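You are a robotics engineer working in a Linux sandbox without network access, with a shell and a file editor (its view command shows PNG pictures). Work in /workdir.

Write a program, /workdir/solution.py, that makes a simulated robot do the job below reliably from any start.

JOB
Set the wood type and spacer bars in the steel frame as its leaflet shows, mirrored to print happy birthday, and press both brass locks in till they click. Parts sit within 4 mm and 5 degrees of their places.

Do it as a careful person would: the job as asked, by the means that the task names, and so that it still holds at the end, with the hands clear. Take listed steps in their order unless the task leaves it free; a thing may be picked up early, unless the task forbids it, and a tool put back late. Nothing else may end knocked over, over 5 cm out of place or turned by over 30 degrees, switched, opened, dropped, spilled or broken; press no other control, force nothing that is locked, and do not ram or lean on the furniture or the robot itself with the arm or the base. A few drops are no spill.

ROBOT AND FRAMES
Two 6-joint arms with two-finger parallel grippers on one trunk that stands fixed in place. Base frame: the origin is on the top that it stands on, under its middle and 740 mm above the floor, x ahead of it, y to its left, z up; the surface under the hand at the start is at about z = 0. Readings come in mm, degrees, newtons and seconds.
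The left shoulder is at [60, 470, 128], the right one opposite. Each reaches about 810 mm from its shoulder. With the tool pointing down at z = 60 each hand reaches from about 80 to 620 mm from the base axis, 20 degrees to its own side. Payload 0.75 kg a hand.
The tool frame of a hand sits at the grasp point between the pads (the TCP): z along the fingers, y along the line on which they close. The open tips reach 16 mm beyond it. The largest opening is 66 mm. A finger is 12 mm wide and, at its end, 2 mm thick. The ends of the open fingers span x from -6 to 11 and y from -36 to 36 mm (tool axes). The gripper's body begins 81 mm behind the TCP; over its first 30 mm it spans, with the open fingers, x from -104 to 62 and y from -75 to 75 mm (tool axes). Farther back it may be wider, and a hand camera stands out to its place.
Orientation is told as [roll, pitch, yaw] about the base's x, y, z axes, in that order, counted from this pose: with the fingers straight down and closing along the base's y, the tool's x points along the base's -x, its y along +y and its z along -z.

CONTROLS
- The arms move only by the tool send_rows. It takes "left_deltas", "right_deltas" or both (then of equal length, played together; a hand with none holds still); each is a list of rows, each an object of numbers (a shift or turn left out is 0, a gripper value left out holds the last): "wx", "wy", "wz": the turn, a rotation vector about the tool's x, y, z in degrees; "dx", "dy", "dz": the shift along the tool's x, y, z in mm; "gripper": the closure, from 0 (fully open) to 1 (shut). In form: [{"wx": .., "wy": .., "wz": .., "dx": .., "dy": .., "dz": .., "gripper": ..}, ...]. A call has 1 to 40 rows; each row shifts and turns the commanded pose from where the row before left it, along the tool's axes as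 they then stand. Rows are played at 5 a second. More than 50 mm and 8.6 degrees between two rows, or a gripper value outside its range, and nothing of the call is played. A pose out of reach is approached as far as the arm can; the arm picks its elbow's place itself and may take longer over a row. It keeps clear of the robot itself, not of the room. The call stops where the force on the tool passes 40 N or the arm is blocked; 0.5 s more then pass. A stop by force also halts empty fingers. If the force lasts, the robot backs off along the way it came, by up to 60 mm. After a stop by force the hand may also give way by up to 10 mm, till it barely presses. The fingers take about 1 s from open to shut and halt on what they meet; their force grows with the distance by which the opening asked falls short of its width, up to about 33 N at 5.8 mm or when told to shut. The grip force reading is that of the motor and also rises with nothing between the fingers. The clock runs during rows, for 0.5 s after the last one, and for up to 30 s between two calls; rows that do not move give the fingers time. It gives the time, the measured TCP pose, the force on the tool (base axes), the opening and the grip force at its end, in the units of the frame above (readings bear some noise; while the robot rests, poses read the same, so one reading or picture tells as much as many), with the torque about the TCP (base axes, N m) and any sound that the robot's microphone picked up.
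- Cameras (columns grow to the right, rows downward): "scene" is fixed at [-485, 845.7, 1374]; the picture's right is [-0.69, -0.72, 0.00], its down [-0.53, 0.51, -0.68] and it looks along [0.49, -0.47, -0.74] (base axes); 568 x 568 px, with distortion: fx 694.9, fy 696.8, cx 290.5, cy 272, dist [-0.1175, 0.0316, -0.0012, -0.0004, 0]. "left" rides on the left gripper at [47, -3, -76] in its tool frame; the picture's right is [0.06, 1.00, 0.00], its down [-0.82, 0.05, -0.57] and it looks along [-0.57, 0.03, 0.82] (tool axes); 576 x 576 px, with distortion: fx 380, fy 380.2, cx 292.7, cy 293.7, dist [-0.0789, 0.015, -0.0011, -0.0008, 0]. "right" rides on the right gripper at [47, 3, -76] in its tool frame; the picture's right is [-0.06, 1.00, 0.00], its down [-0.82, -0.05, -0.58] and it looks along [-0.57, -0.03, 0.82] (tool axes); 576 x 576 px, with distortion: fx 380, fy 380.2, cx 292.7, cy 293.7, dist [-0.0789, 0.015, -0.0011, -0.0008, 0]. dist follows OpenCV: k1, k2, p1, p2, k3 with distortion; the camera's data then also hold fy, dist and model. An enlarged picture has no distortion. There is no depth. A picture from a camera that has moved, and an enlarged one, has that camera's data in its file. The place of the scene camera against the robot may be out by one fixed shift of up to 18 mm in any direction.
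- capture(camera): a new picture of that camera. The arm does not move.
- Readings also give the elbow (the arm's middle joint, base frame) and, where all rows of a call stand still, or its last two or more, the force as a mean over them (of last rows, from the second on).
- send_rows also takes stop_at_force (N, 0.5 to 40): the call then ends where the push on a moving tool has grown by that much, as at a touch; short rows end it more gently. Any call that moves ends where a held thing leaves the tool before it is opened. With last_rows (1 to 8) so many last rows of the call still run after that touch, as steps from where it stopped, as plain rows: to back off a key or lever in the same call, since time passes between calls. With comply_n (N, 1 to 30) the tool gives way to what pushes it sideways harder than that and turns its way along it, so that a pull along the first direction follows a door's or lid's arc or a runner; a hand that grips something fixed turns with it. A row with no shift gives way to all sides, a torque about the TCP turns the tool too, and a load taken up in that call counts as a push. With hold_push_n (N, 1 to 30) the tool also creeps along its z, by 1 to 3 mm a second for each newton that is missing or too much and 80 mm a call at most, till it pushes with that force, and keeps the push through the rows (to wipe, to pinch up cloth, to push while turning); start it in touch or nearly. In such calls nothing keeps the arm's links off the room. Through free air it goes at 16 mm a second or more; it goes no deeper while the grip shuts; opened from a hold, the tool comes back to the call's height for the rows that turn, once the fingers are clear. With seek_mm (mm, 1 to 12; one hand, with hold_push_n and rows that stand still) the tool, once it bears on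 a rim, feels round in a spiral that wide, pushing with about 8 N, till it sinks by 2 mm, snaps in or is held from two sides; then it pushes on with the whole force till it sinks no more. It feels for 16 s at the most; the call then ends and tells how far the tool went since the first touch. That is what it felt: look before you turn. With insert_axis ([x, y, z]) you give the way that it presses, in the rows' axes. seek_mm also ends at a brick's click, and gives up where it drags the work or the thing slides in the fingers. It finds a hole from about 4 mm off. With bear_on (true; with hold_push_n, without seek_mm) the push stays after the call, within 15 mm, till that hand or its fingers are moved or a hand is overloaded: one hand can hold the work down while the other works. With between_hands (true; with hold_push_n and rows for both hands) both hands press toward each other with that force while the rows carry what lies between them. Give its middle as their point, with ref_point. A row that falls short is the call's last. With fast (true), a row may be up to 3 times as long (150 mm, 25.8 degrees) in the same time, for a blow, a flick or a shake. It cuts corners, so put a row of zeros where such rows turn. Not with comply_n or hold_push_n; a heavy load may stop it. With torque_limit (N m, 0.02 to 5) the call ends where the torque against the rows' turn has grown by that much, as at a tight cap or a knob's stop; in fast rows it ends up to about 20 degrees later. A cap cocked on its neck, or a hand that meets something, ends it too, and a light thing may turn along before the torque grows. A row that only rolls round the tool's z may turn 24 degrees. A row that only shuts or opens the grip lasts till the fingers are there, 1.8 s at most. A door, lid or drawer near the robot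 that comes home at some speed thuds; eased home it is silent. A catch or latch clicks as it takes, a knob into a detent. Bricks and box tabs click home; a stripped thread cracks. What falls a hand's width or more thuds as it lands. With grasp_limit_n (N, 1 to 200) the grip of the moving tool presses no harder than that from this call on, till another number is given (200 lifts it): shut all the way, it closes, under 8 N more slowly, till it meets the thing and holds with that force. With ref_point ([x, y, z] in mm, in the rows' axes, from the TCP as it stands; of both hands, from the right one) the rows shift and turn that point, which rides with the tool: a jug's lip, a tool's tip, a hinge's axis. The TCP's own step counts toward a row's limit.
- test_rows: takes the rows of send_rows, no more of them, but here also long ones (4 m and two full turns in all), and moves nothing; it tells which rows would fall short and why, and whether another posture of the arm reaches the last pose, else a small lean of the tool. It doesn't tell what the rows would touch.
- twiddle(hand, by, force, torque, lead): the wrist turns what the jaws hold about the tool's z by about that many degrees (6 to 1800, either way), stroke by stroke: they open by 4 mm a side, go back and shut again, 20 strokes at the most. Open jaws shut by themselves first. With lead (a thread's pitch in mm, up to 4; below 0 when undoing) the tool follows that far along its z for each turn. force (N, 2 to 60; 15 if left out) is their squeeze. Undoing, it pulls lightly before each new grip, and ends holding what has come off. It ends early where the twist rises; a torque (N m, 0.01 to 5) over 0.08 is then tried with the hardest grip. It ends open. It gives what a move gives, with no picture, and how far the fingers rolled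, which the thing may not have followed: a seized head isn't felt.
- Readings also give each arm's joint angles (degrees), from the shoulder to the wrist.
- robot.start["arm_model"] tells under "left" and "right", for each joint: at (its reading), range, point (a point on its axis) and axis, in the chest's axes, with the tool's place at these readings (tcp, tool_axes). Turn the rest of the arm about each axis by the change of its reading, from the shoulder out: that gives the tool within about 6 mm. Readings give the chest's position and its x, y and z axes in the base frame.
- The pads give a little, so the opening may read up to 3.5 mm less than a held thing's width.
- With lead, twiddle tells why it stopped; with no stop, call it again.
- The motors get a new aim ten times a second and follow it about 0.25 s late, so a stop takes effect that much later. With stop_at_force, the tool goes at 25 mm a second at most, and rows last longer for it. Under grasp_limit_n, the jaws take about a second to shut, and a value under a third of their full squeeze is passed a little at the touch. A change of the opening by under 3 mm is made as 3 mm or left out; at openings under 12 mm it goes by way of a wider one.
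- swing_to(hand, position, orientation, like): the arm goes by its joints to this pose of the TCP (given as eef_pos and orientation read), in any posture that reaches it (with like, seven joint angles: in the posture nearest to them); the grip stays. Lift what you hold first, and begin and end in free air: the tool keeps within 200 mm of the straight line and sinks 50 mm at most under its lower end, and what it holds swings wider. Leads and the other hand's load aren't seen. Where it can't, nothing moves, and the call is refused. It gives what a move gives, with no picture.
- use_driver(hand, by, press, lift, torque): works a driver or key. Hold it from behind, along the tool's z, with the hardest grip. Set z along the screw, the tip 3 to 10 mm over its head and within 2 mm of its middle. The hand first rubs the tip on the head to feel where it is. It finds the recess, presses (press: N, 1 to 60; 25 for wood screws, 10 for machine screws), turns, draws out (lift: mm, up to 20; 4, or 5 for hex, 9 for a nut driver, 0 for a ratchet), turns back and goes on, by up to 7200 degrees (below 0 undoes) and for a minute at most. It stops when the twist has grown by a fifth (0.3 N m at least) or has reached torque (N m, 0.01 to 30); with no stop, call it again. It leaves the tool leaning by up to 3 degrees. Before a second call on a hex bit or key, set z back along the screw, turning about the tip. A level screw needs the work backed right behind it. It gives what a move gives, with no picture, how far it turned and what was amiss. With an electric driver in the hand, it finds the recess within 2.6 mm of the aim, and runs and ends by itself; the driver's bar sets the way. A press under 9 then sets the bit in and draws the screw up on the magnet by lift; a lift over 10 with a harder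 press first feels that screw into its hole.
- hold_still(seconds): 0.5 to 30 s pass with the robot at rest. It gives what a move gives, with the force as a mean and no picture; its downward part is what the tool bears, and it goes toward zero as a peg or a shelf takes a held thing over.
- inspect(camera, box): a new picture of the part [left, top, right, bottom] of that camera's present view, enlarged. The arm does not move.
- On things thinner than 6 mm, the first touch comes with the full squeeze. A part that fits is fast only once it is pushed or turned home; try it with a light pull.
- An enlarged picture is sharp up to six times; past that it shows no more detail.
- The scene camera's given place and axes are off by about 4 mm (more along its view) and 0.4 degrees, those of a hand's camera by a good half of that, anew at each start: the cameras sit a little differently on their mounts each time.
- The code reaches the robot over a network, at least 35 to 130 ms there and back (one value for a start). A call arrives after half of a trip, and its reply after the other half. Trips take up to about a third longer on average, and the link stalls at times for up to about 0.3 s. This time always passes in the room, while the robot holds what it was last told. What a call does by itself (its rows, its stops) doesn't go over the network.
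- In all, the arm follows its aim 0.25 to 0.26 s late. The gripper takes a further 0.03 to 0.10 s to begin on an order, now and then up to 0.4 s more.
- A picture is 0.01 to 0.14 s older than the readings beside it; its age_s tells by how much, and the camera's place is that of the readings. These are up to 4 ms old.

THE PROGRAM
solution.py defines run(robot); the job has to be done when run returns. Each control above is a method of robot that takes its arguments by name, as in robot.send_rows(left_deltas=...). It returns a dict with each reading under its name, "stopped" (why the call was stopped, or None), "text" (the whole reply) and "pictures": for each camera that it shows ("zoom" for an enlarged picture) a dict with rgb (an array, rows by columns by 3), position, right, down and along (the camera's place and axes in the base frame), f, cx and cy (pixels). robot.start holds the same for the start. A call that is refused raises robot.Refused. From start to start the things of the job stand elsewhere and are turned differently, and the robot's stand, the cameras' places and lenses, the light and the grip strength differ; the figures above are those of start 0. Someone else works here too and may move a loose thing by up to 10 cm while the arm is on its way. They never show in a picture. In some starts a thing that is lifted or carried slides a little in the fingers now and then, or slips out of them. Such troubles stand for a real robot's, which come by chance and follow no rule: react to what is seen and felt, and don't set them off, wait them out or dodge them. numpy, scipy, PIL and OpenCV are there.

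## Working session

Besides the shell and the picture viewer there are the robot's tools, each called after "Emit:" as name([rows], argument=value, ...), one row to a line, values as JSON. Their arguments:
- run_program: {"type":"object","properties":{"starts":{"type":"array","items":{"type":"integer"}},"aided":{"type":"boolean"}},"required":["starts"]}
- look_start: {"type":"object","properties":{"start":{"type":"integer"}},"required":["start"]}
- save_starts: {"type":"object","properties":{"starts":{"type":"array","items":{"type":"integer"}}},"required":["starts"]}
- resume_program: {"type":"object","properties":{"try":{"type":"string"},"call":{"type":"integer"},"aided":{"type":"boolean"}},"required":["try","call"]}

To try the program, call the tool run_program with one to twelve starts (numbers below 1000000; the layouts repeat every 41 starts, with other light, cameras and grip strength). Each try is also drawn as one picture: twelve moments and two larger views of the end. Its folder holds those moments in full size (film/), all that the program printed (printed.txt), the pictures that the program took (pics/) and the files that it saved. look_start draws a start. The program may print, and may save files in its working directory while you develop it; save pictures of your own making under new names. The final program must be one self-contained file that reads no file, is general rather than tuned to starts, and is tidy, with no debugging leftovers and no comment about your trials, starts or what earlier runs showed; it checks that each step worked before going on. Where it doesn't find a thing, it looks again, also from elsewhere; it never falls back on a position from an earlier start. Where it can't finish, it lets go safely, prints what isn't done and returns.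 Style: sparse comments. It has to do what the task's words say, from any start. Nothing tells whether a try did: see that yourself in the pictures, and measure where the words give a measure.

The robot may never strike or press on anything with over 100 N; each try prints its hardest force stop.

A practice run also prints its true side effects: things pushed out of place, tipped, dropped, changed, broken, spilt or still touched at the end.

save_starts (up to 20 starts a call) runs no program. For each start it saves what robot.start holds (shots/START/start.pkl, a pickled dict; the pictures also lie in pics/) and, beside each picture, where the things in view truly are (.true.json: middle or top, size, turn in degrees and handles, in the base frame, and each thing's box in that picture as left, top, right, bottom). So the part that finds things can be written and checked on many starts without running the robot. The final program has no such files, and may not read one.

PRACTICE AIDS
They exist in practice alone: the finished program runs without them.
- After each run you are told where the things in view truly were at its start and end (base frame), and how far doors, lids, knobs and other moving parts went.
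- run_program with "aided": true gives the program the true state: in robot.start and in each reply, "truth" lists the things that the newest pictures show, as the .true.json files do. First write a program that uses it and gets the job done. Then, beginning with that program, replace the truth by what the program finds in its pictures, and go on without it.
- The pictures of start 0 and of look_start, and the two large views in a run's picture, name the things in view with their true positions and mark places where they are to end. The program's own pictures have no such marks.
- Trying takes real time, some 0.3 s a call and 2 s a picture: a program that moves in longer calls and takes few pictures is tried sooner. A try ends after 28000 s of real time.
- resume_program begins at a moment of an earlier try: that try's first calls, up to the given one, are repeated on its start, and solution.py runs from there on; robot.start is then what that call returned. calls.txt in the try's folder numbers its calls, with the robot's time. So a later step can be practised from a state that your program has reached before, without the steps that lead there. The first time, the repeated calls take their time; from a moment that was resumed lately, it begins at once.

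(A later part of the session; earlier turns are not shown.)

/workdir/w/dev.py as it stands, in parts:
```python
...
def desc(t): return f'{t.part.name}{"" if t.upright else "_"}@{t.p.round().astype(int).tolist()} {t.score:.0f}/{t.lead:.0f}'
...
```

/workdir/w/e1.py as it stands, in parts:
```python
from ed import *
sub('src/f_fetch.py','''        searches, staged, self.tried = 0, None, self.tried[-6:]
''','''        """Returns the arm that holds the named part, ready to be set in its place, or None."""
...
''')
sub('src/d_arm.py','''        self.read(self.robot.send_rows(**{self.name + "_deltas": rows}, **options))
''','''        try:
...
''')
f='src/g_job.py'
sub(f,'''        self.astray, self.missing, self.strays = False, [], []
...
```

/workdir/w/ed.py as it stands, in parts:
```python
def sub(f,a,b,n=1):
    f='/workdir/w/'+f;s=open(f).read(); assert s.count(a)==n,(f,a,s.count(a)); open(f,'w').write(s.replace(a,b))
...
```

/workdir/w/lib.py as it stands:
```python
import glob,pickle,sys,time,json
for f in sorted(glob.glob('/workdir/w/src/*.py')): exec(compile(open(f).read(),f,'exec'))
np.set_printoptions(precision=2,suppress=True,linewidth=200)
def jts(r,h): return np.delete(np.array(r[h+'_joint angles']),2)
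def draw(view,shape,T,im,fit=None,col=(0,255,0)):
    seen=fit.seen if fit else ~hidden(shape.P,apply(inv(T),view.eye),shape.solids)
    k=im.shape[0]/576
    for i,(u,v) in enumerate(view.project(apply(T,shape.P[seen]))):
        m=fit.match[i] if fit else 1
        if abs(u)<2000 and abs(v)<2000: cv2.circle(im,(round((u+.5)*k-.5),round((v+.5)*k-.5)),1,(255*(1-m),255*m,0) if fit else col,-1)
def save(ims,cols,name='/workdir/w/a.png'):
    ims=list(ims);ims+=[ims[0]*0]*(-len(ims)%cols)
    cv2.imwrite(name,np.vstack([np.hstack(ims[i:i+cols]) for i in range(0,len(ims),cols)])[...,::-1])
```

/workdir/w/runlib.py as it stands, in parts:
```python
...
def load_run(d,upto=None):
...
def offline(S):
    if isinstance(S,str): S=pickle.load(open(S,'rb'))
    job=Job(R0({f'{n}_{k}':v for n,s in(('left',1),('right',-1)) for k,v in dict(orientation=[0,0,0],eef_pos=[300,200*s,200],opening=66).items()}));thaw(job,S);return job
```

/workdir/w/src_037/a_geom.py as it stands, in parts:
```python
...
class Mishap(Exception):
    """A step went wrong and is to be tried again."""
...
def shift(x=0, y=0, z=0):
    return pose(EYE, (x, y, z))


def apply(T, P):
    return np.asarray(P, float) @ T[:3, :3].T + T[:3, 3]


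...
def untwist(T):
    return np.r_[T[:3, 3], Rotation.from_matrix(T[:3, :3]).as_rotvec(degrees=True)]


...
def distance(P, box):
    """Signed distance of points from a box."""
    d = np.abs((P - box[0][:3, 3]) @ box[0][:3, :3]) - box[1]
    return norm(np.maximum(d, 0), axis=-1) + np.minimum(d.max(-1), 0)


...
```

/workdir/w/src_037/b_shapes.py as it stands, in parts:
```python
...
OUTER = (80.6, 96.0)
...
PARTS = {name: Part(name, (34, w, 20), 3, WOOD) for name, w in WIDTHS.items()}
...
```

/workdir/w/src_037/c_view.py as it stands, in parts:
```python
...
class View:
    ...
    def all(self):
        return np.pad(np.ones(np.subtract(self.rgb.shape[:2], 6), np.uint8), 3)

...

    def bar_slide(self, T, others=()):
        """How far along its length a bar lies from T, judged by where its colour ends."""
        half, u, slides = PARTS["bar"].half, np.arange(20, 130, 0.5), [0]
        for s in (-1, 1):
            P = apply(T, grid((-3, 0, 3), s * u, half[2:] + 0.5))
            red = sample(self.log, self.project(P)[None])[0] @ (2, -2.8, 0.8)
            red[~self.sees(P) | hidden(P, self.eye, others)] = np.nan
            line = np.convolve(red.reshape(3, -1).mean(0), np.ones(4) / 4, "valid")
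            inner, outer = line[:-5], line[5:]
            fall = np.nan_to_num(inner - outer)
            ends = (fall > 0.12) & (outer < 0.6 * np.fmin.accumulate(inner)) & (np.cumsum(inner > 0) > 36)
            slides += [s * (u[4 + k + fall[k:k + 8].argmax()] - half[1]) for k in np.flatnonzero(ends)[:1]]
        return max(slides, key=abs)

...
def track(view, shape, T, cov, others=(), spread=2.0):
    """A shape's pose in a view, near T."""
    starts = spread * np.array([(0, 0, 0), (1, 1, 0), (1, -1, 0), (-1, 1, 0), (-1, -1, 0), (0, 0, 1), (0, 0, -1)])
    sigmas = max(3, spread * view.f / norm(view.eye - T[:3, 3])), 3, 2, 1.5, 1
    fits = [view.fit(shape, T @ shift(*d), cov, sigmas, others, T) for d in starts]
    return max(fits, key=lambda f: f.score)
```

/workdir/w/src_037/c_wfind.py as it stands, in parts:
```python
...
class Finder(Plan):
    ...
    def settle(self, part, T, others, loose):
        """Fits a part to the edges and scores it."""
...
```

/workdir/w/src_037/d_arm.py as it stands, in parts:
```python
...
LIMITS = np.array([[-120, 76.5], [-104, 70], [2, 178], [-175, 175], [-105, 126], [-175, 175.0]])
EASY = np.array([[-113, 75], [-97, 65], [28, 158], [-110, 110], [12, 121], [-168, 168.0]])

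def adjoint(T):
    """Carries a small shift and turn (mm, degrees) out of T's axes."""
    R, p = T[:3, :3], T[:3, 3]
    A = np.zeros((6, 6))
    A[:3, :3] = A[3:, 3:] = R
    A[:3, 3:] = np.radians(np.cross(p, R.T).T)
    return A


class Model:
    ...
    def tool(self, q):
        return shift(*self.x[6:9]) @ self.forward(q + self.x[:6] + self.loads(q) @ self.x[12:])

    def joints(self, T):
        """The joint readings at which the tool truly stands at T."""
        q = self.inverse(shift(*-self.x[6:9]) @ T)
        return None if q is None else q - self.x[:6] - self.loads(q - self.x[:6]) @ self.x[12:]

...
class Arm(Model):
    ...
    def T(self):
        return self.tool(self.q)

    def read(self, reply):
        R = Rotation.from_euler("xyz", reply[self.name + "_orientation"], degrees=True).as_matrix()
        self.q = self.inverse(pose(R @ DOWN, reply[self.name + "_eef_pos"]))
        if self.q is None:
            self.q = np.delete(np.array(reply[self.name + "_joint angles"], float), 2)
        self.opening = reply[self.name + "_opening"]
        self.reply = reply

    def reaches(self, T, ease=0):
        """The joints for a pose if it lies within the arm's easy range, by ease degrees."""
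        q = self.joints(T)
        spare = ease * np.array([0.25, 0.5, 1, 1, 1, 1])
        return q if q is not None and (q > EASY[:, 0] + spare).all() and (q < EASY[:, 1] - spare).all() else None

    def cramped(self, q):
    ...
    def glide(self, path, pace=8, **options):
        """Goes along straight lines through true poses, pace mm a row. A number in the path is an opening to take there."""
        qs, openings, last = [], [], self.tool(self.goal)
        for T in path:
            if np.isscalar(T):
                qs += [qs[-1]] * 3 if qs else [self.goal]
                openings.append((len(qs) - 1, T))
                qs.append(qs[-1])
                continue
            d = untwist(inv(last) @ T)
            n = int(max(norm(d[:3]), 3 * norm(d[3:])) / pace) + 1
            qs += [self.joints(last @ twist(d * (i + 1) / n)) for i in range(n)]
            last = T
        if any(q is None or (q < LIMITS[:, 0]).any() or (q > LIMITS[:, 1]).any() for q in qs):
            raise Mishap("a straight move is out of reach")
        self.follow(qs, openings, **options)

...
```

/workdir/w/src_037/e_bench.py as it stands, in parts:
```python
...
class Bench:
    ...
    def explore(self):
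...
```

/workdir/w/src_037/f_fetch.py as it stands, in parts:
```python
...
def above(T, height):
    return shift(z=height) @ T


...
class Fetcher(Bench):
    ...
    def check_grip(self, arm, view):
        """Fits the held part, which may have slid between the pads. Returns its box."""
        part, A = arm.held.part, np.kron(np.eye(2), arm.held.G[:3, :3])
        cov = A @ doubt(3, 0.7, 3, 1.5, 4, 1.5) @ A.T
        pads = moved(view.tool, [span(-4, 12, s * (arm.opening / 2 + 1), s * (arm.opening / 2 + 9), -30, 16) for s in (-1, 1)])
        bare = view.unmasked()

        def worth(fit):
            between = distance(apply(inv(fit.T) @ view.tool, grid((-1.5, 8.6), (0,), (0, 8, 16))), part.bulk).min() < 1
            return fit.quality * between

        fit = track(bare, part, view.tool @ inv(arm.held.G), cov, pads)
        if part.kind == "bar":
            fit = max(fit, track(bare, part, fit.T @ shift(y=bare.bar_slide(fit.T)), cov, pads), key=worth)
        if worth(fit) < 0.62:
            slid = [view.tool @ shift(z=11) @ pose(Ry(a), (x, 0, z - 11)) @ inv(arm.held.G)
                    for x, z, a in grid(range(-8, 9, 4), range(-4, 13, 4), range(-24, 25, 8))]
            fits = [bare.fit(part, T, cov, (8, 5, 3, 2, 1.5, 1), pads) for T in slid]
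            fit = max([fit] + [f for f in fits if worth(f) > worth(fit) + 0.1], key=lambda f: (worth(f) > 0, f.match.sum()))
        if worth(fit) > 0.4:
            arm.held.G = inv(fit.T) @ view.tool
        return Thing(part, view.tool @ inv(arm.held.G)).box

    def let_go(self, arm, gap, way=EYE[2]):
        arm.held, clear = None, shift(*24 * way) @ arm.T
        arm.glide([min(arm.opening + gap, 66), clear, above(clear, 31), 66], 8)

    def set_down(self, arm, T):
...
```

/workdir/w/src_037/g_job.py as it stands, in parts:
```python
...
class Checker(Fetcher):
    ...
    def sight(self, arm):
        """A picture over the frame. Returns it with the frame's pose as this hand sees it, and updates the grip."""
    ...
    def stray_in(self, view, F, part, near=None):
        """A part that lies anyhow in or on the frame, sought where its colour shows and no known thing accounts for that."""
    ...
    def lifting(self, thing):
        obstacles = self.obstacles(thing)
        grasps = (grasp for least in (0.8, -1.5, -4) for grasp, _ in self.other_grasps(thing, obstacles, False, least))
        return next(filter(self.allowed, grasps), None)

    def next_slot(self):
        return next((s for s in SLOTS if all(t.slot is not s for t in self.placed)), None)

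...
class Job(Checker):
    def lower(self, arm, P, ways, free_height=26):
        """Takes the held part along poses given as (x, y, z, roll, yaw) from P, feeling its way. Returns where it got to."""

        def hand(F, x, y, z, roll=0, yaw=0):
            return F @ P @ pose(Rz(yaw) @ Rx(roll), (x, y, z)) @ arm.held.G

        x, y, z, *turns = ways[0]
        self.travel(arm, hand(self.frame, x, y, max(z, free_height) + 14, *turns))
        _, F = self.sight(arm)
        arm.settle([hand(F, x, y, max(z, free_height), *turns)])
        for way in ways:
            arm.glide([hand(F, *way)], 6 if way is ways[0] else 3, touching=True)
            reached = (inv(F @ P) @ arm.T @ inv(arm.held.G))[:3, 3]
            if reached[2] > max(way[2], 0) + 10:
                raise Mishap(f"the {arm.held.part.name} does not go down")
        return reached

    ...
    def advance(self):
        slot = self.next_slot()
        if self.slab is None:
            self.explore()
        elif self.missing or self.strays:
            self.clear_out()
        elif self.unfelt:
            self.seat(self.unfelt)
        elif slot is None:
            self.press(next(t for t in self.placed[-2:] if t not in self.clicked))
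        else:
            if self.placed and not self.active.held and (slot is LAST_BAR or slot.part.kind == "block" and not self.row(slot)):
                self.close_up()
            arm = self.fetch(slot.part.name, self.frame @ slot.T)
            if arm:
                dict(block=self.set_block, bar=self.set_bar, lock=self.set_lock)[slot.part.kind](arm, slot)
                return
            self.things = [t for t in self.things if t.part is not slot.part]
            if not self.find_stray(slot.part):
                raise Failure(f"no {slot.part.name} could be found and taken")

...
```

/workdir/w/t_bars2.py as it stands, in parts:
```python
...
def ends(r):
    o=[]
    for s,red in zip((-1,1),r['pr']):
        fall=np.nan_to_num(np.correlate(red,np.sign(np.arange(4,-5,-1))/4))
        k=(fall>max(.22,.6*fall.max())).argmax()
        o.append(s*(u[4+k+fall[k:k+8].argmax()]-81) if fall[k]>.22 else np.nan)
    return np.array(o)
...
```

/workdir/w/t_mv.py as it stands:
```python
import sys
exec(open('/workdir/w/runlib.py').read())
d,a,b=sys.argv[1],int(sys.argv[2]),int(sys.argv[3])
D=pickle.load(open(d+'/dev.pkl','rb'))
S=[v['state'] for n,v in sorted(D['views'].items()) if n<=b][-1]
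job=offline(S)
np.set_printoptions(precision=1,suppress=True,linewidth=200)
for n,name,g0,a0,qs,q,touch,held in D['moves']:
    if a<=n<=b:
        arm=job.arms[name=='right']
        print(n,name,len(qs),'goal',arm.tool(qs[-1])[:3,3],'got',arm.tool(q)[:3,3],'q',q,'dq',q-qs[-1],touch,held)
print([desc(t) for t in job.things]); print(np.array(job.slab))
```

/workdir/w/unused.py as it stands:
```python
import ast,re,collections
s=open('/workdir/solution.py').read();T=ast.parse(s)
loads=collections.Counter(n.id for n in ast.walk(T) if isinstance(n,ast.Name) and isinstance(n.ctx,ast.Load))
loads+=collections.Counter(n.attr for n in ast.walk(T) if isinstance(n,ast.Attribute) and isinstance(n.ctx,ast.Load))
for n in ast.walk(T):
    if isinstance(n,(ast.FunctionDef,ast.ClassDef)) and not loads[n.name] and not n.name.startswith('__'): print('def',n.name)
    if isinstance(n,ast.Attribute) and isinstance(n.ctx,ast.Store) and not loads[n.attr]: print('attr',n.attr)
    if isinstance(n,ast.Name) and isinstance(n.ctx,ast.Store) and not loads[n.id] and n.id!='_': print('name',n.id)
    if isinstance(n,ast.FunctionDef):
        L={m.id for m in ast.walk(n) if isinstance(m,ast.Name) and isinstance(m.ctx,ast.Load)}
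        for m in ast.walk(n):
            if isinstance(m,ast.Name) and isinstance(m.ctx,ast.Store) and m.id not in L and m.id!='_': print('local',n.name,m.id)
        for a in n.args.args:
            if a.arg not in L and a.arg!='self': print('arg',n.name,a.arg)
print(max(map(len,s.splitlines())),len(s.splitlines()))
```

```bash
cd /workdir/w; python3 - <<'E'
exec(open('/workdir/w/ed.py').read())
sub('src/c_view.py','''    def bar_slide(self, T, others=()):
        """How far along its length a bar lies from T, judged by where its colour ends."""
        half, u, slides = PARTS["bar"].half, np.arange(20, 130, 0.5), [0]
        for s in (-1, 1):
''','''    def bar_slide(self, T, others=(), held_at=None):
        """How far along its length a bar lies from T, judged by where its colour ends."""
        half, slides = PARTS["bar"].half, [0]
        for s in (-1, 1):
            u = np.arange(20 if held_at is None else min(20, s * held_at - 5), 130, 0.5)
''',1)
sub('src/f_fetch.py','''            fit = max(fit, track(bare, part, fit.T @ shift(y=bare.bar_slide(fit.T)), cov, pads), key=worth)
''','''            slide = bare.bar_slide(fit.T, held_at=apply(arm.held.G, (3.8, 0, 11))[1])
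            fit = max(fit, track(bare, part, fit.T @ shift(y=slide), cov, pads), key=worth)
''',1)
sub('src/g_job.py','''        _, F = self.sight(arm)
        arm.settle([hand(F, x, y, max(z, free_height), *turns)])
''','''        grip = arm.held.G
        _, F = self.sight(arm)
        if norm((arm.held.G - grip)[:3, 3]) > 25:
            arm.held.tries += 1
            raise Mishap(f"the {arm.held.part.name} is not held where it should be")
        arm.settle([hand(F, x, y, max(z, free_height), *turns)])
''',1)
sub('src/g_job.py','''    def next_slot(self):
''','''    def intruders(self):
        """Loose things that reach over the frame's rim."""
        over = self.frame, np.array([OUTER[0] - 7, OUTER[1] - 7, 60])
        return [t for t in self.things if t.likely and distance(apply(t.T, t.part.rim[0]), over).min() < 0 and self.lifting(t)]

    def next_slot(self):
''',1)
sub('src/g_job.py','''        slot = self.next_slot()
        if self.slab is None:
            self.explore()
        elif self.missing or self.strays:
''','''        if self.slab is None:
            return self.explore()
        slot = self.next_slot()
        if not (self.missing or self.strays or self.active.held):
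            self.strays = self.intruders()
        if self.missing or self.strays:
''',1)
E
cat > t_a.py <<'E'
exec(open('runlib.py').read())
bar=PARTS['bar'];ims=[]
for d,ns in (('037_start91',(63,70,77)),('032_start67',(444,))):
  V,M=load_run('../runs/'+d)
  for n in ns:
    v=V[n];im=v.rgb.copy();job=offline(v.state)
    arm=job.arms[v.arm=='right']
    draw(v,bar,v.tool@inv(arm.held.G),im,col=(0,0,255))
    job.check_grip(arm,v);draw(v,bar,v.tool@inv(arm.held.G),im);print(n,apply(arm.held.G,(3.8,0,11)))
    ims.append(im)
  if d.endswith('91'):
    v=V[100];job=offline(v.state);I=job.intruders();print([desc(t) for t in I])
    g=job.lifting(I[0]);print(g.arm.name,g.T[:3,3])
    v=V[82];im=v.rgb.copy();job=offline(v.state)
    s=job.stray_in(v,job.frame,bar,I[0].p);print(desc(s),s.T[2]);draw(v,bar,s.T,im);ims.append(im)
save([cv2.resize(i,(480,480)) for i in ims],3)
E
python3 t_a.py
```

```text
63 [  0.51 -39.89   2.22]
70 [  0.52 -40.38   2.66]
77 [  0.52 -41.2    2.23]
['bar@[304, 155, 17] 353/0']
left [306.18 152.11  29.25]
bar@[305, 152, 27] 494/0 [-0.03 -0.08  1.   26.75]
444 [-10.14  -2.71   0.4 ]
```

View /workdir/w/a.png

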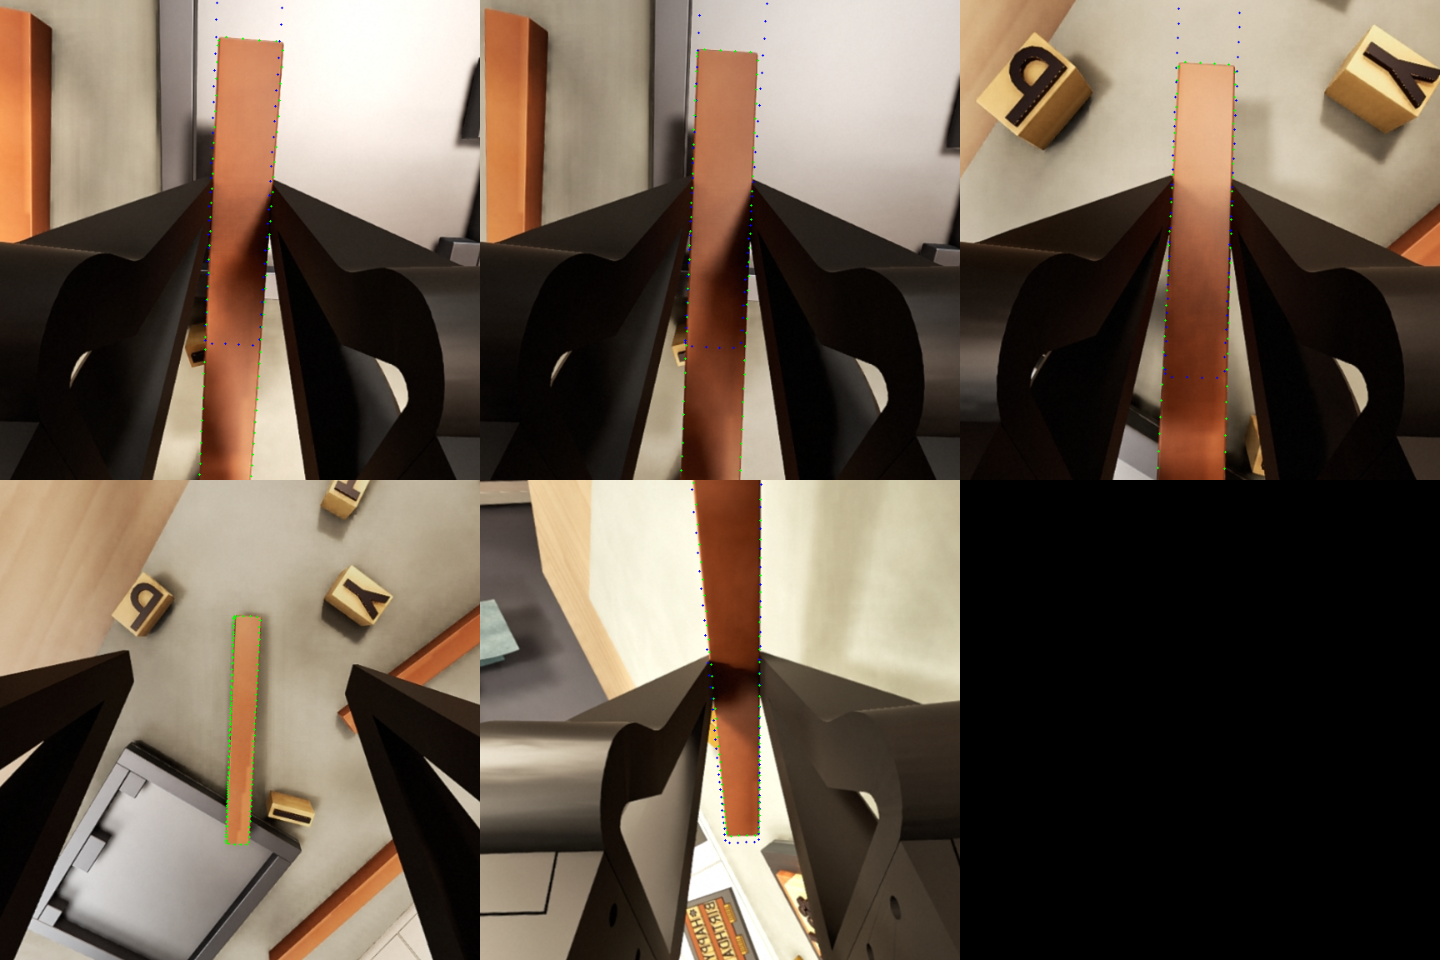

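```bash
cd /workdir/w; python3 t_mv.py ../runs/036_start134 117 126 | cut -c1-200; sed -n 119,126p ../runs/036_start134/calls.txt; grep -n -B4 -A4 "^Trying" ../runs/037_start95/log.txt ../runs/036_start101/log.txt | cut -d: -f2- | cut -c1-200; grep -c "out of reach" ../runs/0[23]*/log.txt | grep -v ":0"
```

```text
117 right 9 goal [  36.7 -101.3   41.1] got [  36.3 -101.9   40.9] q [  72.1   18.5  116.1   48.8   69.1 -128.5] dq [ 0.   0.1  0.  -0.   0.1  0. ] False False
118 right 7 goal [  36.7 -101.3   24.1] got [  36.7 -102.2   23.4] q [  72.    20.9  116.7   49.9   67.  -131. ] dq [-0.   0.   0.2  0.  -0.  -0. ] True False
119 right 6 goal [  36.7 -101.3   84.1] got [  36.7 -102.3   83.5] q [  72.    13.   114.2   46.6   73.8 -122.3] dq [-0.1 -0.1  0.3  0.1 -0.1  0.1] False True
121 right 25 goal [ 365.9 -185.5   73.5] got [ 365.9 -186.7   71.7] q [ 54.7  41.2  68.7 -26.4 111.2 145.8] dq [-0.2  0.3 -0.   0.1  0.2  0.2] False True
123 right 5 goal [ 365.4 -178.5   46.1] got [ 365.4 -178.6   46.8] q [ 57.3  54.   57.7 -34.5 123.1 145. ] dq [-0.   0.1 -0.2 -0.   0.3 -0. ] False True
124 right 4 goal [ 365.4 -178.5   31.1] got [ 365.  -178.4   36.2] q [ 57.4  55.   57.9 -34.1 122.  145.6] dq [ 0.  -0.4 -0.1 -0.2  0.6 -0.4] True True
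125 right 16 goal [ 291.7 -226.3   93.8] got [ 292.6 -226.4   93.7] q [ 39.9  10.2 105.3  11.1  82.5  35.9] dq [-0.2  0.1 -0.2  0.1  0.1 -0.4] False False
['A@[210, -330, 19] 266/106', 'R@[460, -175, 19] 262/105', 'D@[145, 194, 15] 239/96', 'B@[175, -244, 18] 232/93', 'P@[435, -67, 19] 228/90', 'P@[231, 293, 19] 207/83', 'A@[201, 243, 18] 205/82', 'H@[2
[ 155.9  493.9 -400.6  401.4]
119 274.5 s send_rows
120 274.8 s test_rows
121 281.0 s send_rows
122 281.0 s capture
123 284.4 s send_rows
124 286.4 s send_rows
125 291.7 s send_rows
126 291.8 s capture
../runs/037_start95/log.txt-134-      meas R True [-10.4  -0.1   0. ] q0.77 
../runs/037_start95/log.txt-135-== step 12 call 267 t 660.1 cpu 112
../runs/037_start95/log.txt-136-  [272] inspect T@[182, 365, 16] 115/42 -> T@[183, 365, 10] 132/26 whole 1.00
../runs/037_start95/log.txt-137-  [302] pick left True open 17.9/19.0 tilt 30 q [ 48.  -5. 132.  -6.  82.  -7.] rest [301.5 164.3  19. ]
138:Trying again: something is in the hand's way
../runs/037_start95/log.txt-139-  [319] sight F [321.7 -46.3   9.1   0.1  -0.2   0.3] None
../runs/037_start95/log.txt-140-      meas B False [-10.5  -0.5  -0.1] q0.67 
../runs/037_start95/log.txt-141-      meas I False [-9.8  0.2 -0.1] q0.73 
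../runs/037_start95/log.txt-142-      meas R False [-10.4  -0.1   0. ] q0.77 
--
../runs/037_start95/log.txt-147-  [325] inspect T_@[302, 164, 26] 132/0 -> A_@[304, 154, 20] 88/8 whole 1.00
../runs/037_start95/log.txt-148-  [329] pick left False open 49.9/34.0 tilt 40 q [ 73.  15. 109. -46.  66. -68.] rest [301.5 164.3  19. ]
../runs/037_start95/log.txt-149-  [331] inspect A_@[304, 154, 20] 88/8 -> H_@[305, 156, 26] 59/19 whole 1.00
../runs/037_start95/log.txt-150-  [335] pick left True open 22.2/22.0 tilt 39 q [36. 27. 88. 30. 89. 47.] rest [301.5 164.3  19. ]
151:Trying again: a straight move is out of reach
../runs/037_start95/log.txt-152-== step 12 call 339 t 779.7 cpu 131
../runs/037_start95/log.txt-153-  [341] inspect H@[302, 164, 19] 59/0 -> T_@[311, 162, 20] 93/4 whole 1.00
../runs/037_start95/log.txt-154-  [343] inspect T_@[311, 162, 20] 93/4 -> P_@[311, 162, 19] 91/37 whole 1.00
../runs/037_start95/log.txt-155-  [347] pick left True open 32.8/34.0 tilt 34 q [ 36.   7. 118.  40.  49.  84.] rest [301.5 164.3  19. ]
--
../runs/037_start95/log.txt-232-  [507] stroke 2 right [19.3 18.6]
../runs/037_start95/log.txt-233-== step 18 call 507 t 1148.1 cpu 165
../runs/037_start95/log.txt-234-  [509] inspect lock_@[407, -406, 15] 303/65 -> lock_@[410, -407, 15] 332/59 whole 1.00
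 the held thing left the tool; the commanded pose is now the measured one
236:Trying again: the lock slipped out of the hand
../runs/037_start95/log.txt-237-== step 18 call 516 t 1171.1 cpu 169
../runs/037_start95/log.txt-238-  [518] sight F [321.7 -46.6   8.8   0.1   0.    0.2] None
../runs/037_start95/log.txt-239-  [518] stray_in lock None
../runs/037_start95/log.txt-240-  [521] sight F [322.4 -46.7   8.    0.    0.4   0.3] None
--
../runs/036_start101/log.txt-111-  [256] sight F [318.8 -48.5   9.2   0.2  -0.2  -0.2] None
../runs/036_start101/log.txt-112-      meas bar True [-0.1 -0.8  0.1] q0.88 slide -0.5
../runs/036_start101/log.txt-113-  [260] inspect H_@[161, -194, 12] 182/35 -> D_@[163, -193, 11] 98/39 whole 1.00
../runs/036_start101/log.txt-114-  [267] pick right True open 32.7/34.0 tilt -47 q [  57.   23.  101.   17.   98. -159.] rest [ 222.5 -338.5   19. ]
115:Trying again: something is in the hand's way
../runs/036_start101/log.txt-116-  [284] sight F [319.2 -49.2   8.9   0.1   0.   -0.3] None
../runs/036_start101/log.txt-117-      meas bar True [-0.1 -1.   0. ] q0.89 slide -1.0
../runs/036_start101/log.txt-118-== step 9 call 284 t 668.1 cpu 113
../runs/036_start101/log.txt-119-  [289] inspect H_@[161, 309, 12] 162/25 -> B_@[162, 309, 12] 90/31 whole 1.00
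../runs/027_start46/log.txt:1
../runs/032_start67/log.txt:1
../runs/036_start134/log.txt:1
../runs/037_start95/log.txt:1
```

```bash
cd /workdir/w; cat > t_a.py <<'E'
exec(open('runlib.py').read())
for d,n,m in (('036_start134',122,124),('037_start95',337,339)):
    V,M=load_run('../runs/'+d)
    v=V[n];job=offline(v.state);arm=job.active
    mv=[x for x in M if n-2<=x[0]<=m+1]
    for x in mv: print(x[0],x[4][-1].round(),x[5].round(),arm.tool(x[5])[:3,3],x[6],x[7])
    q=[x for x in mv if x[0]<=m][-1][5];T=arm.tool(q);print(T[2,:3])
    for z in (0,12,24,40,55): print(z,arm.joints(above(T,z)),arm.joints(shift(*-z*T[:3,2])@T))
    G0=arm.held.G.copy();im=v.rgb.copy();draw(v,arm.held.part,v.tool@inv(G0),im,col=(0,0,255));job.check_grip(arm,v);print(untwist(inv(G0)@arm.held.G));draw(v,arm.held.part,v.tool@inv(arm.held.G),im)
    globals().setdefault('ims',[]).append(im)
save(ims,2)
E
python3 t_a.py; python3 t_mv.py ../runs/037_start95 296 324 | cut -c1-170;  python3 t_mv.py ../runs/036_start101 266 284 | cut -c1-170
```

```text
121 [ 55.  41.  69. -27. 111. 146.] [ 55.  41.  69. -26. 111. 146.] [ 365.94 -186.69   71.7 ] False True
123 [ 57.  54.  58. -34. 123. 145.] [ 57.  54.  58. -34. 123. 145.] [ 365.36 -178.64   46.78] False True
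124 [ 57.  55.  58. -34. 121. 146.] [ 57.  55.  58. -34. 122. 146.] [ 364.99 -178.38   36.22] True True
125 [ 40.  10. 105.  11.  82.  36.] [ 40.  10. 105.  11.  82.  36.] [ 292.61 -226.38   93.74] False False
[-0.87  0.   -0.49]
0 [ 57.38  54.99  57.93 -34.12 122.03 145.56] [ 57.38  54.99  57.93 -34.12 122.03 145.56]
12 [ 57.38  53.82  57.8  -34.53 123.12 144.74] [ 57.97  56.61  53.49 -34.55 124.69 144.29]
24 [ 57.38  52.72  57.54 -34.97 124.25 143.86] [ 58.53  58.52  48.47 -35.2  127.56 142.75]
40 [ 57.38  51.34  57.01 -35.64 125.82 142.59] [ 59.26  61.78  40.41 -36.63 131.9  140.05]
55 [ 57.38  50.17  56.29 -36.36 127.37 141.29] [ 59.92  66.38  29.8  -39.25 137.1  135.92]
[  4.48  -0.47  -5.39  -0.27 -15.61  -0.06]
335 [36. 27. 88. 30. 89. 47.] [36. 27. 88. 30. 89. 47.] [315.36 160.54  91.2 ] False True
336 [  42.   44.   68.   21.  113. -155.] [  42.   44.   68.   21.  113. -154.] [307.   162.73  69.32] False True
338 [  40.   56.   56.   26.  124. -152.] [  40.   56.   56.   27.  124. -152.] [318.81 161.06  48.18] False True
339 [  40.   57.   56.   26.  123. -153.] [  40.   57.   56.   26.  123. -153.] [318.12 160.89  34.26] True True
340 [ 57.  27.  80.  -8.  91. -20.] [ 57.  27.  80.  -8.  91. -20.] [306.96 146.38  92.37] False False
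[-0.89 -0.01 -0.46]
0 [  40.18   56.91   56.36   26.02  122.88 -152.78] [  40.18   56.91   56.36   26.02  122.88 -152.78]
12 [  40.18   55.71   56.32   26.42  123.99 -152.08] [  39.72   58.84   51.32   26.61  125.83 -151.48]
24 [  40.18   54.57   56.14   26.86  125.15 -151.32] [  39.28   61.16   45.53   27.49  129.08 -149.85]
40 [  40.18   53.15   55.71   27.53  126.77 -150.21] [  38.71   65.33   35.71   29.52  134.26 -146.67]
55 [  40.18   51.93   55.1    28.25  128.38 -149.06] [  38.19   73.19   18.56   34.96  142.29 -139.44]
[  2.76  -0.67 -12.37  -0.54 -12.35  -0.92]
299 left 6 goal [187.7 357.9  81.3] got [187.6 357.8  81.5] q [ 47.7  -5.3 132.1  -5.5  82.3  -6.4] dq [-0.1  0.2 -0.1  0.1  0.2 -0. ] False False
300 left 9 goal [187.7 357.9  38.3] got [186.8 358.8  39. ] q [ 48.1   0.8 135.6  -6.   72.8  -5.4] dq [ 0.3 -0.1  0.1 -0.2  0.3  0.3] False False
301 left 7 goal [187.7 357.9  21.3] got [186.9 359.3  20.9] q [ 47.8   3.9 136.7  -5.9  68.7  -5.2] dq [-0.   0.1  0.2 -0.1  0.1  0.2] True False
302 left 6 goal [187.7 357.9  81.3] got [187.9 358.1  81.2] q [ 47.8  -5.5 132.3  -5.7  82.   -6.8] dq [-0.  -0.1  0.1 -0.1 -0.1 -0.4] False True
304 left 10 goal [307.7 158.1  70.6] got [307.8 158.6  70.6] q [50.9 34.6 75.   1.5 99.7  3.5] dq [-0. -0.  0. -0.  0. -0.] False True
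306 left 7 goal [306.8 158.6  35.8] got [308.7 158.4  44. ] q [ 50.4  51.7  57.4   2.9 120.3   3.3] dq [-0.1 -0.8 -0.3 -0.1  0.6 -0.4] False True
307 left 1 goal [306.8 158.6  35.8] got [308.5 158.2  43.7] q [ 50.4  51.7  57.5   2.9 120.1   3.4] dq [-0.1 -0.9 -0.2  0.   0.4 -0.3] False True
308 left 1 goal [306.8 158.6  35.8] got [308.4 158.   43.7] q [ 50.5  51.7  57.5   3.  120.1   3.6] dq [-0.1 -0.9 -0.3  0.   0.4 -0.1] False True
309 left 1 goal [306.8 158.6  35.8] got [308.3 157.8  43.4] q [ 50.5  51.7  57.5   3.  120.    3.6] dq [-0.1 -0.9 -0.2  0.1  0.3 -0. ] False True
310 left 20 goal [303.1 159.8  73.8] got [302.5 161.   63.7] q [ 57.9  40.   70.6 -12.4 107.3 161.1] dq [-0.1  1.2  0.3  0.1 -0.4  0.2] False True
312 left 2 goal [302.7 160.7  45.6] got [301.4 161.7  38.9] q [ 57.8  41.1  73.2 -11.7 102.7 162.7] dq [ 0.1  0.9  0.1  0.  -0.2  0.2] False True
313 left 1 goal [302.7 160.7  45.6] got [303.8 161.2  41.9] q [ 57.6  40.8  72.9 -11.8 102.7 162.4] dq [-0.1  0.6 -0.2 -0.1 -0.1 -0.1] False True
314 left 1 goal [302.7 160.7  45.6] got [301.7 160.9  41.5] q [ 57.9  40.8  73.1 -11.8 102.8 162.6] dq [ 0.1  0.5  0.  -0.1 -0.1  0.2] False True
315 left 1 goal [302.7 160.7  45.6] got [302.1 161.1  42.9] q [ 57.8  40.6  73.1 -11.8 102.9 162.5] dq [ 0.1  0.4  0.  -0.   0.   0. ] False True
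316 left 4 goal [302.7 160.7  30.6] got [301.7 160.8  34.6] q [ 57.8  41.4  73.5 -11.5 101.8 162.7] dq [ 0.  -0.2 -0.3  0.1  0.9 -0.1] True True
317 left 14 goal [301.7 160.8  89.6] got [300.8 160.3  88. ] q [ 57.9  37.2  70.1 -11.9 109.1 161. ] dq [ 0.1  0.1  0.2  0.1 -0.2 -0.2] False False
318 left 12 goal [318.1 -47.  149. ] got [319.4 -47.9 152. ] q [ 59.8  32.   62.1  12.4  63.3 144.1] dq [-0.1 -0.2 -0.1  0.1 -0.3  0.1] False False
320 left 6 goal [ 293.2 -118.4  104. ] got [ 293.2 -117.4  105. ] q [ 65.8  47.   44.1   9.5  65.5 151.4] dq [-0.  -0.3  0.3 -0.   0.  -0.1] False False
322 left 10 goal [310.  132.5  95. ] got [309.8 132.7  91.8] q [ 57.2  29.7  76.2  -7.6  92.4 160.5] dq [ 0.   0.1  0.4 -0.  -0.5  0. ] False False
324 left 17 goal [290.1 207.2  88.2] got [291.7 207.8  88.9] q [ 40.3  -7.1 132.4  29.6  32.2 -59.7] dq [-0.1 -0.1  0.  -0.2 -0.3  0. ] False False
['lock_@[407, -406, 15] 303/65', 'H@[234, -181, 19] 206/82', 'A@[202, -453, 17] 205/82', 'Y@[272, -376, 19] 175/61', 'lock_@[494, 28, 15] 227/0', 'bar@[400, -316, 17] 522
[ 191.5  529.5 -445.7  356.3]
266 right 7 goal [ 167.4 -190.1   21.1] got [ 166.6 -191.2   20.4] q [  56.7   30.   102.9   17.1   89.8 -162.4] dq [ 0.   0.2  0.1 -0.   0.2  0.1] True False
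267 right 6 goal [ 167.4 -190.1   81.1] got [ 166.6 -190.9   80.8] q [  56.8   23.   100.7   17.3   98.2 -159.5] dq [ 0.1 -0.   0.2 -0.1  0.  -0.2] False True
269 right 22 goal [ 225.2 -348.6   64.1] got [ 224.8 -346.9   64. ] q [ -2.   -9.8 149.9  43.9  65.2  39. ] dq [ 0.4  0.1  0.   0.3 -0.1  0.3] False True
271 right 3 goal [ 225.4 -349.1   36.5] got [ 224.8 -346.6   50.4] q [ -1.3  -7.4 150.8  44.6  62.   37. ] dq [-0.2 -2.  -1.  -0.7  3.7  2.3] False True
272 right 1 goal [ 225.4 -349.1   36.5] got [ 224.6 -346.5   50.1] q [ -1.3  -7.3 150.8  44.7  61.9  36.9] dq [-0.2 -2.  -1.  -0.7  3.6  2.3] False True
273 right 1 goal [ 225.4 -349.1   36.5] got [ 224.5 -346.5   50. ] q [ -1.3  -7.3 150.8  44.7  61.9  36.9] dq [-0.2 -2.  -0.9 -0.6  3.6  2.3] False True
274 right 1 goal [ 225.4 -349.1   36.5] got [ 224.3 -346.5   50. ] q [ -1.2  -7.3 150.8  44.6  61.9  36.9] dq [-0.2 -2.  -1.  -0.7  3.6  2.3] False True
275 right 7 goal [ 224.3 -346.5   85. ] got [ 221.8 -345.1   98.4] q [ -1.6 -16.3 147.1  41.5  72.2  46.4] dq [-0.4 -1.8 -1.  -0.1  3.5  1.7] False True
277 right 10 goal [ 258.5 -213.4   64.5] got [ 254.9 -210.3   78.2] q [ 38.8  22.5 100.3  22.7  92.5  26.9] dq [ 0.2 -1.  -0.8  1.2  2.4 -0.1] False True
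279 right 5 goal [ 258.6 -213.4   36.5] got [ 258.5 -216.6   36.5] q [ 38.1  26.3 102.9  21.5  86.1  24.6] dq [-0.3 -0.1  0.3 -0.3  0.1 -0.2] False True
280 right 1 goal [ 258.6 -213.4   36.5] got [ 258.7 -213.6   37.4] q [ 38.3  26.3 102.6  21.8  86.   24.7] dq [-0.1 -0.1  0.   0.1  0.1 -0.2] False True
281 right 4 goal [ 258.6 -213.4   21.5] got [ 258.1 -214.4   27.7] q [ 38.3  27.3 103.1  21.8  84.7  24.2] dq [-0.1 -0.9  0.1 -0.   0.8  0.2] True True
282 right 14 goal [ 258.1 -214.4   82.7] got [ 260.  -214.9   83.9] q [ 38.1  21.2 100.4  21.7  92.5  28.1] dq [-0.2 -0.1 -0.2 -0.1  0.   0.2] False False
283 right 10 goal [313.8 -48.5 149. ] got [315.6 -46.6 151.5] q [ 54.2  14.6  89.7  13.9  54.6 133. ] dq [ 0.1 -0.1 -0.2 -0.2 -0.5  0.1] False False
['R@[471, -195, 19] 261/105', 'H@[518, -329, 21] 229/91', 'lock_@[312, -282, 15] 287/62', 'T@[210, 150, 19] 194/78', 'I@[361, 219, 19] 186/74', 'lock_@[409, -439, 14] 251
[ 187.5  527.5 -448.5  349.5]
```

View /workdir/w/a.png

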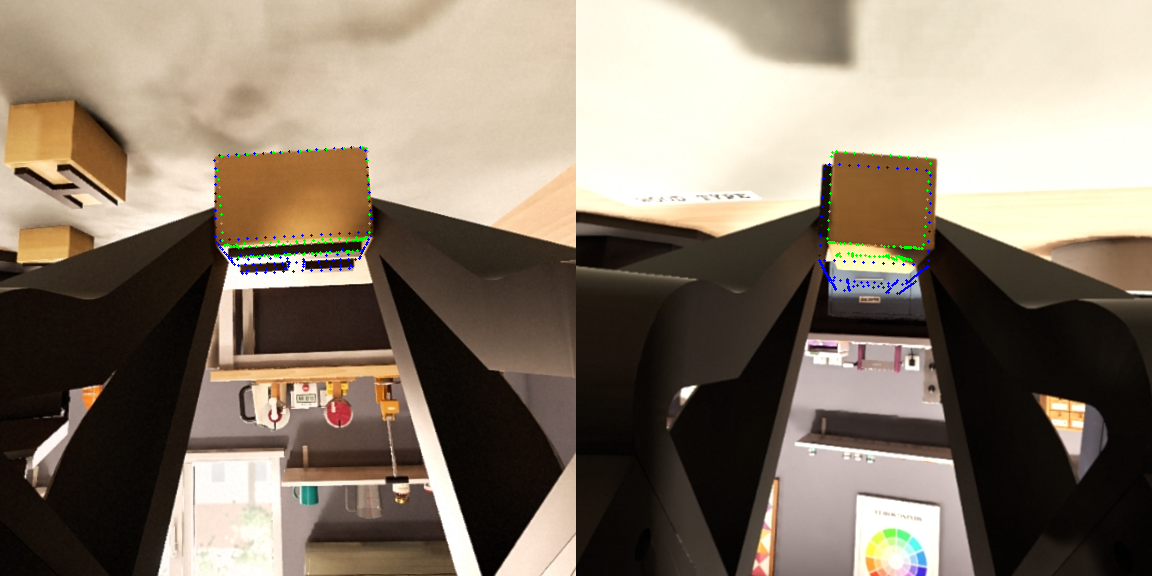

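```bash
cd /workdir/w; python3 - <<'E'
exec(open('/workdir/w/ed.py').read())
sub('src/d_arm.py','''def adjoint(T):
''','''def in_range(q, limits, spare=0):
    return q is not None and (q >= limits[:, 0] + spare).all() and (q <= limits[:, 1] - spare).all()


def adjoint(T):
''',1)
sub('src/d_arm.py','''        spare = ease * np.array([0.25, 0.5, 1, 1, 1, 1])
        return q if q is not None and (q > EASY[:, 0] + spare).all() and (q < EASY[:, 1] - spare).all() else None
''','''        return q if in_range(q, EASY, ease * np.array([0.25, 0.5, 1, 1, 1, 1])) else None
''',1)
sub('src/d_arm.py','''        if any(q is None or (q < LIMITS[:, 0]).any() or (q > LIMITS[:, 1]).any() for q in qs):
''','''        if not all(in_range(q, LIMITS) for q in qs):
''',1)
sub('src/f_fetch.py','''        arm.glide([min(arm.opening + gap, 66), clear, above(clear, 31), 66], 8)
''','''        retreat = itertools.takewhile(lambda T: in_range(arm.joints(T), LIMITS), (clear, above(clear, 15), above(clear, 31)))
        arm.glide([min(arm.opening + gap, 66), *retreat, 66], 8)
''',1)
E
grep -n "def let_go" -A5 src/f_fetch.py; sed -n 150,175p ../runs/037_start95/log.txt | cut -c1-170
```

```text
269:    def let_go(self, arm, gap, way=EYE[2]):
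270-        arm.held, clear = None, shift(*24 * way) @ arm.T
271-        retreat = itertools.takewhile(lambda T: in_range(arm.joints(T), LIMITS), (clear, above(clear, 15), above(clear, 31)))
272-        arm.glide([min(arm.opening + gap, 66), *retreat, 66], 8)
273-
274-    def set_down(self, arm, T):
  [335] pick left True open 22.2/22.0 tilt 39 q [36. 27. 88. 30. 89. 47.] rest [301.5 164.3  19. ]
Trying again: a straight move is out of reach
== step 12 call 339 t 779.7 cpu 131
  [341] inspect H@[302, 164, 19] 59/0 -> T_@[311, 162, 20] 93/4 whole 1.00
  [343] inspect T_@[311, 162, 20] 93/4 -> P_@[311, 162, 19] 91/37 whole 1.00
  [347] pick left True open 32.8/34.0 tilt 34 q [ 36.   7. 118.  40.  49.  84.] rest [301.5 164.3  19. ]
  [354] inspect P@[302, 164, 19] 91/0 -> T@[300, 166, 21] 200/80 whole 1.00
  [358] pick left True open 32.8/34.0 tilt 25 q [  63.    1.  119.  -28.   44. -118.] 
  [360] sight F [322.6 -46.2   9.1  -0.   -0.    0.7] G [-0.7  1.1 -0.3] pad [0.2 0.8 3.8]
      [-10.    6.    2.5  -0.    0.    0. ] -> [-12.5   6.4   1.8   0.    0.2   0.1] 
      [-10.  -3.   2.  -0.   0.   0.] -> [-9.5 -0.8  1.   0.2  0.1  0. ] 
      [-10.   -2.   -2.5  -0.    0.    0. ] -> [-8.5 -1.   0.7  0.  -0.1 -0.1] 
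  [366] sight F [321.7 -46.2   9.2   0.1  -0.3   0.3] None
      meas T True [-7.3 -0.2 -0.3] q0.70 
== step 13 call 366 t 853.3 cpu 137
  [369] inspect H@[234, -181, 19] 206/82 -> H@[235, -183, 19] 208/83 whole 1.00
  [372] pick right True open 32.8/34.0 tilt 16 q [ 50.   6. 112.  11.  70.  68.] 
  [374] sight F [322.3 -47.6   8.6  -0.    0.1  -0. ] G [ 0.3 -9.6 -0.1] pad [0.1 0.1 3.8]
      [-10.    6.    2.5  -0.    0.   -0. ] -> [-10.4   6.3   2.    0.1  -0.   -0. ] 
      [-10.  -3.   2.  -0.   0.  -0.] -> [-9.5 -0.2  2.2  0.4 -0.1 -0. ] 
      [-10.   -2.   -2.5  -0.    0.   -0. ] -> [-10.5   0.6   0.3   0.6  -0.4   0.2] 
  [380] sight F [322.2 -47.7   8.4   0.1   0.   -0.1] None
      meas H True [-10.6   3.4  -0.8] q0.77 
== step 14 call 380 t 886.4 cpu 140
  [383] inspect D@[255, 365, 16] 127/23 -> D@[257, 362, 16] 216/86 whole 1.00
  [386] pick left True open 32.8/34.0 tilt 19 q [  8.  -5. 130.  23.  75.  -9.] 
```

```bash
cd /workdir/w; python3 - <<'E'
exec(open('/workdir/w/ed.py').read())
sub('src/f_fetch.py','(clear, above(clear, 15), above(clear, 31))','(clear, above(clear, 31))',1)
E
python3 build.py; python3 unused.py; python3 build.py dev.py cfg.py; rm -rf src_038; cp -r src src_038
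python3 - <<'E'
exec(open('/workdir/w/runlib.py').read())
job=offline('../runs/037_start96/state3.pkl');arm=job.active
print(arm.reaches(arm.T),job.intruders(),in_range(None,LIMITS))
E
```

```text
def run
145 2041
[ 51.38  25.97  81.11  10.48  63.27 138.87] [] False
```

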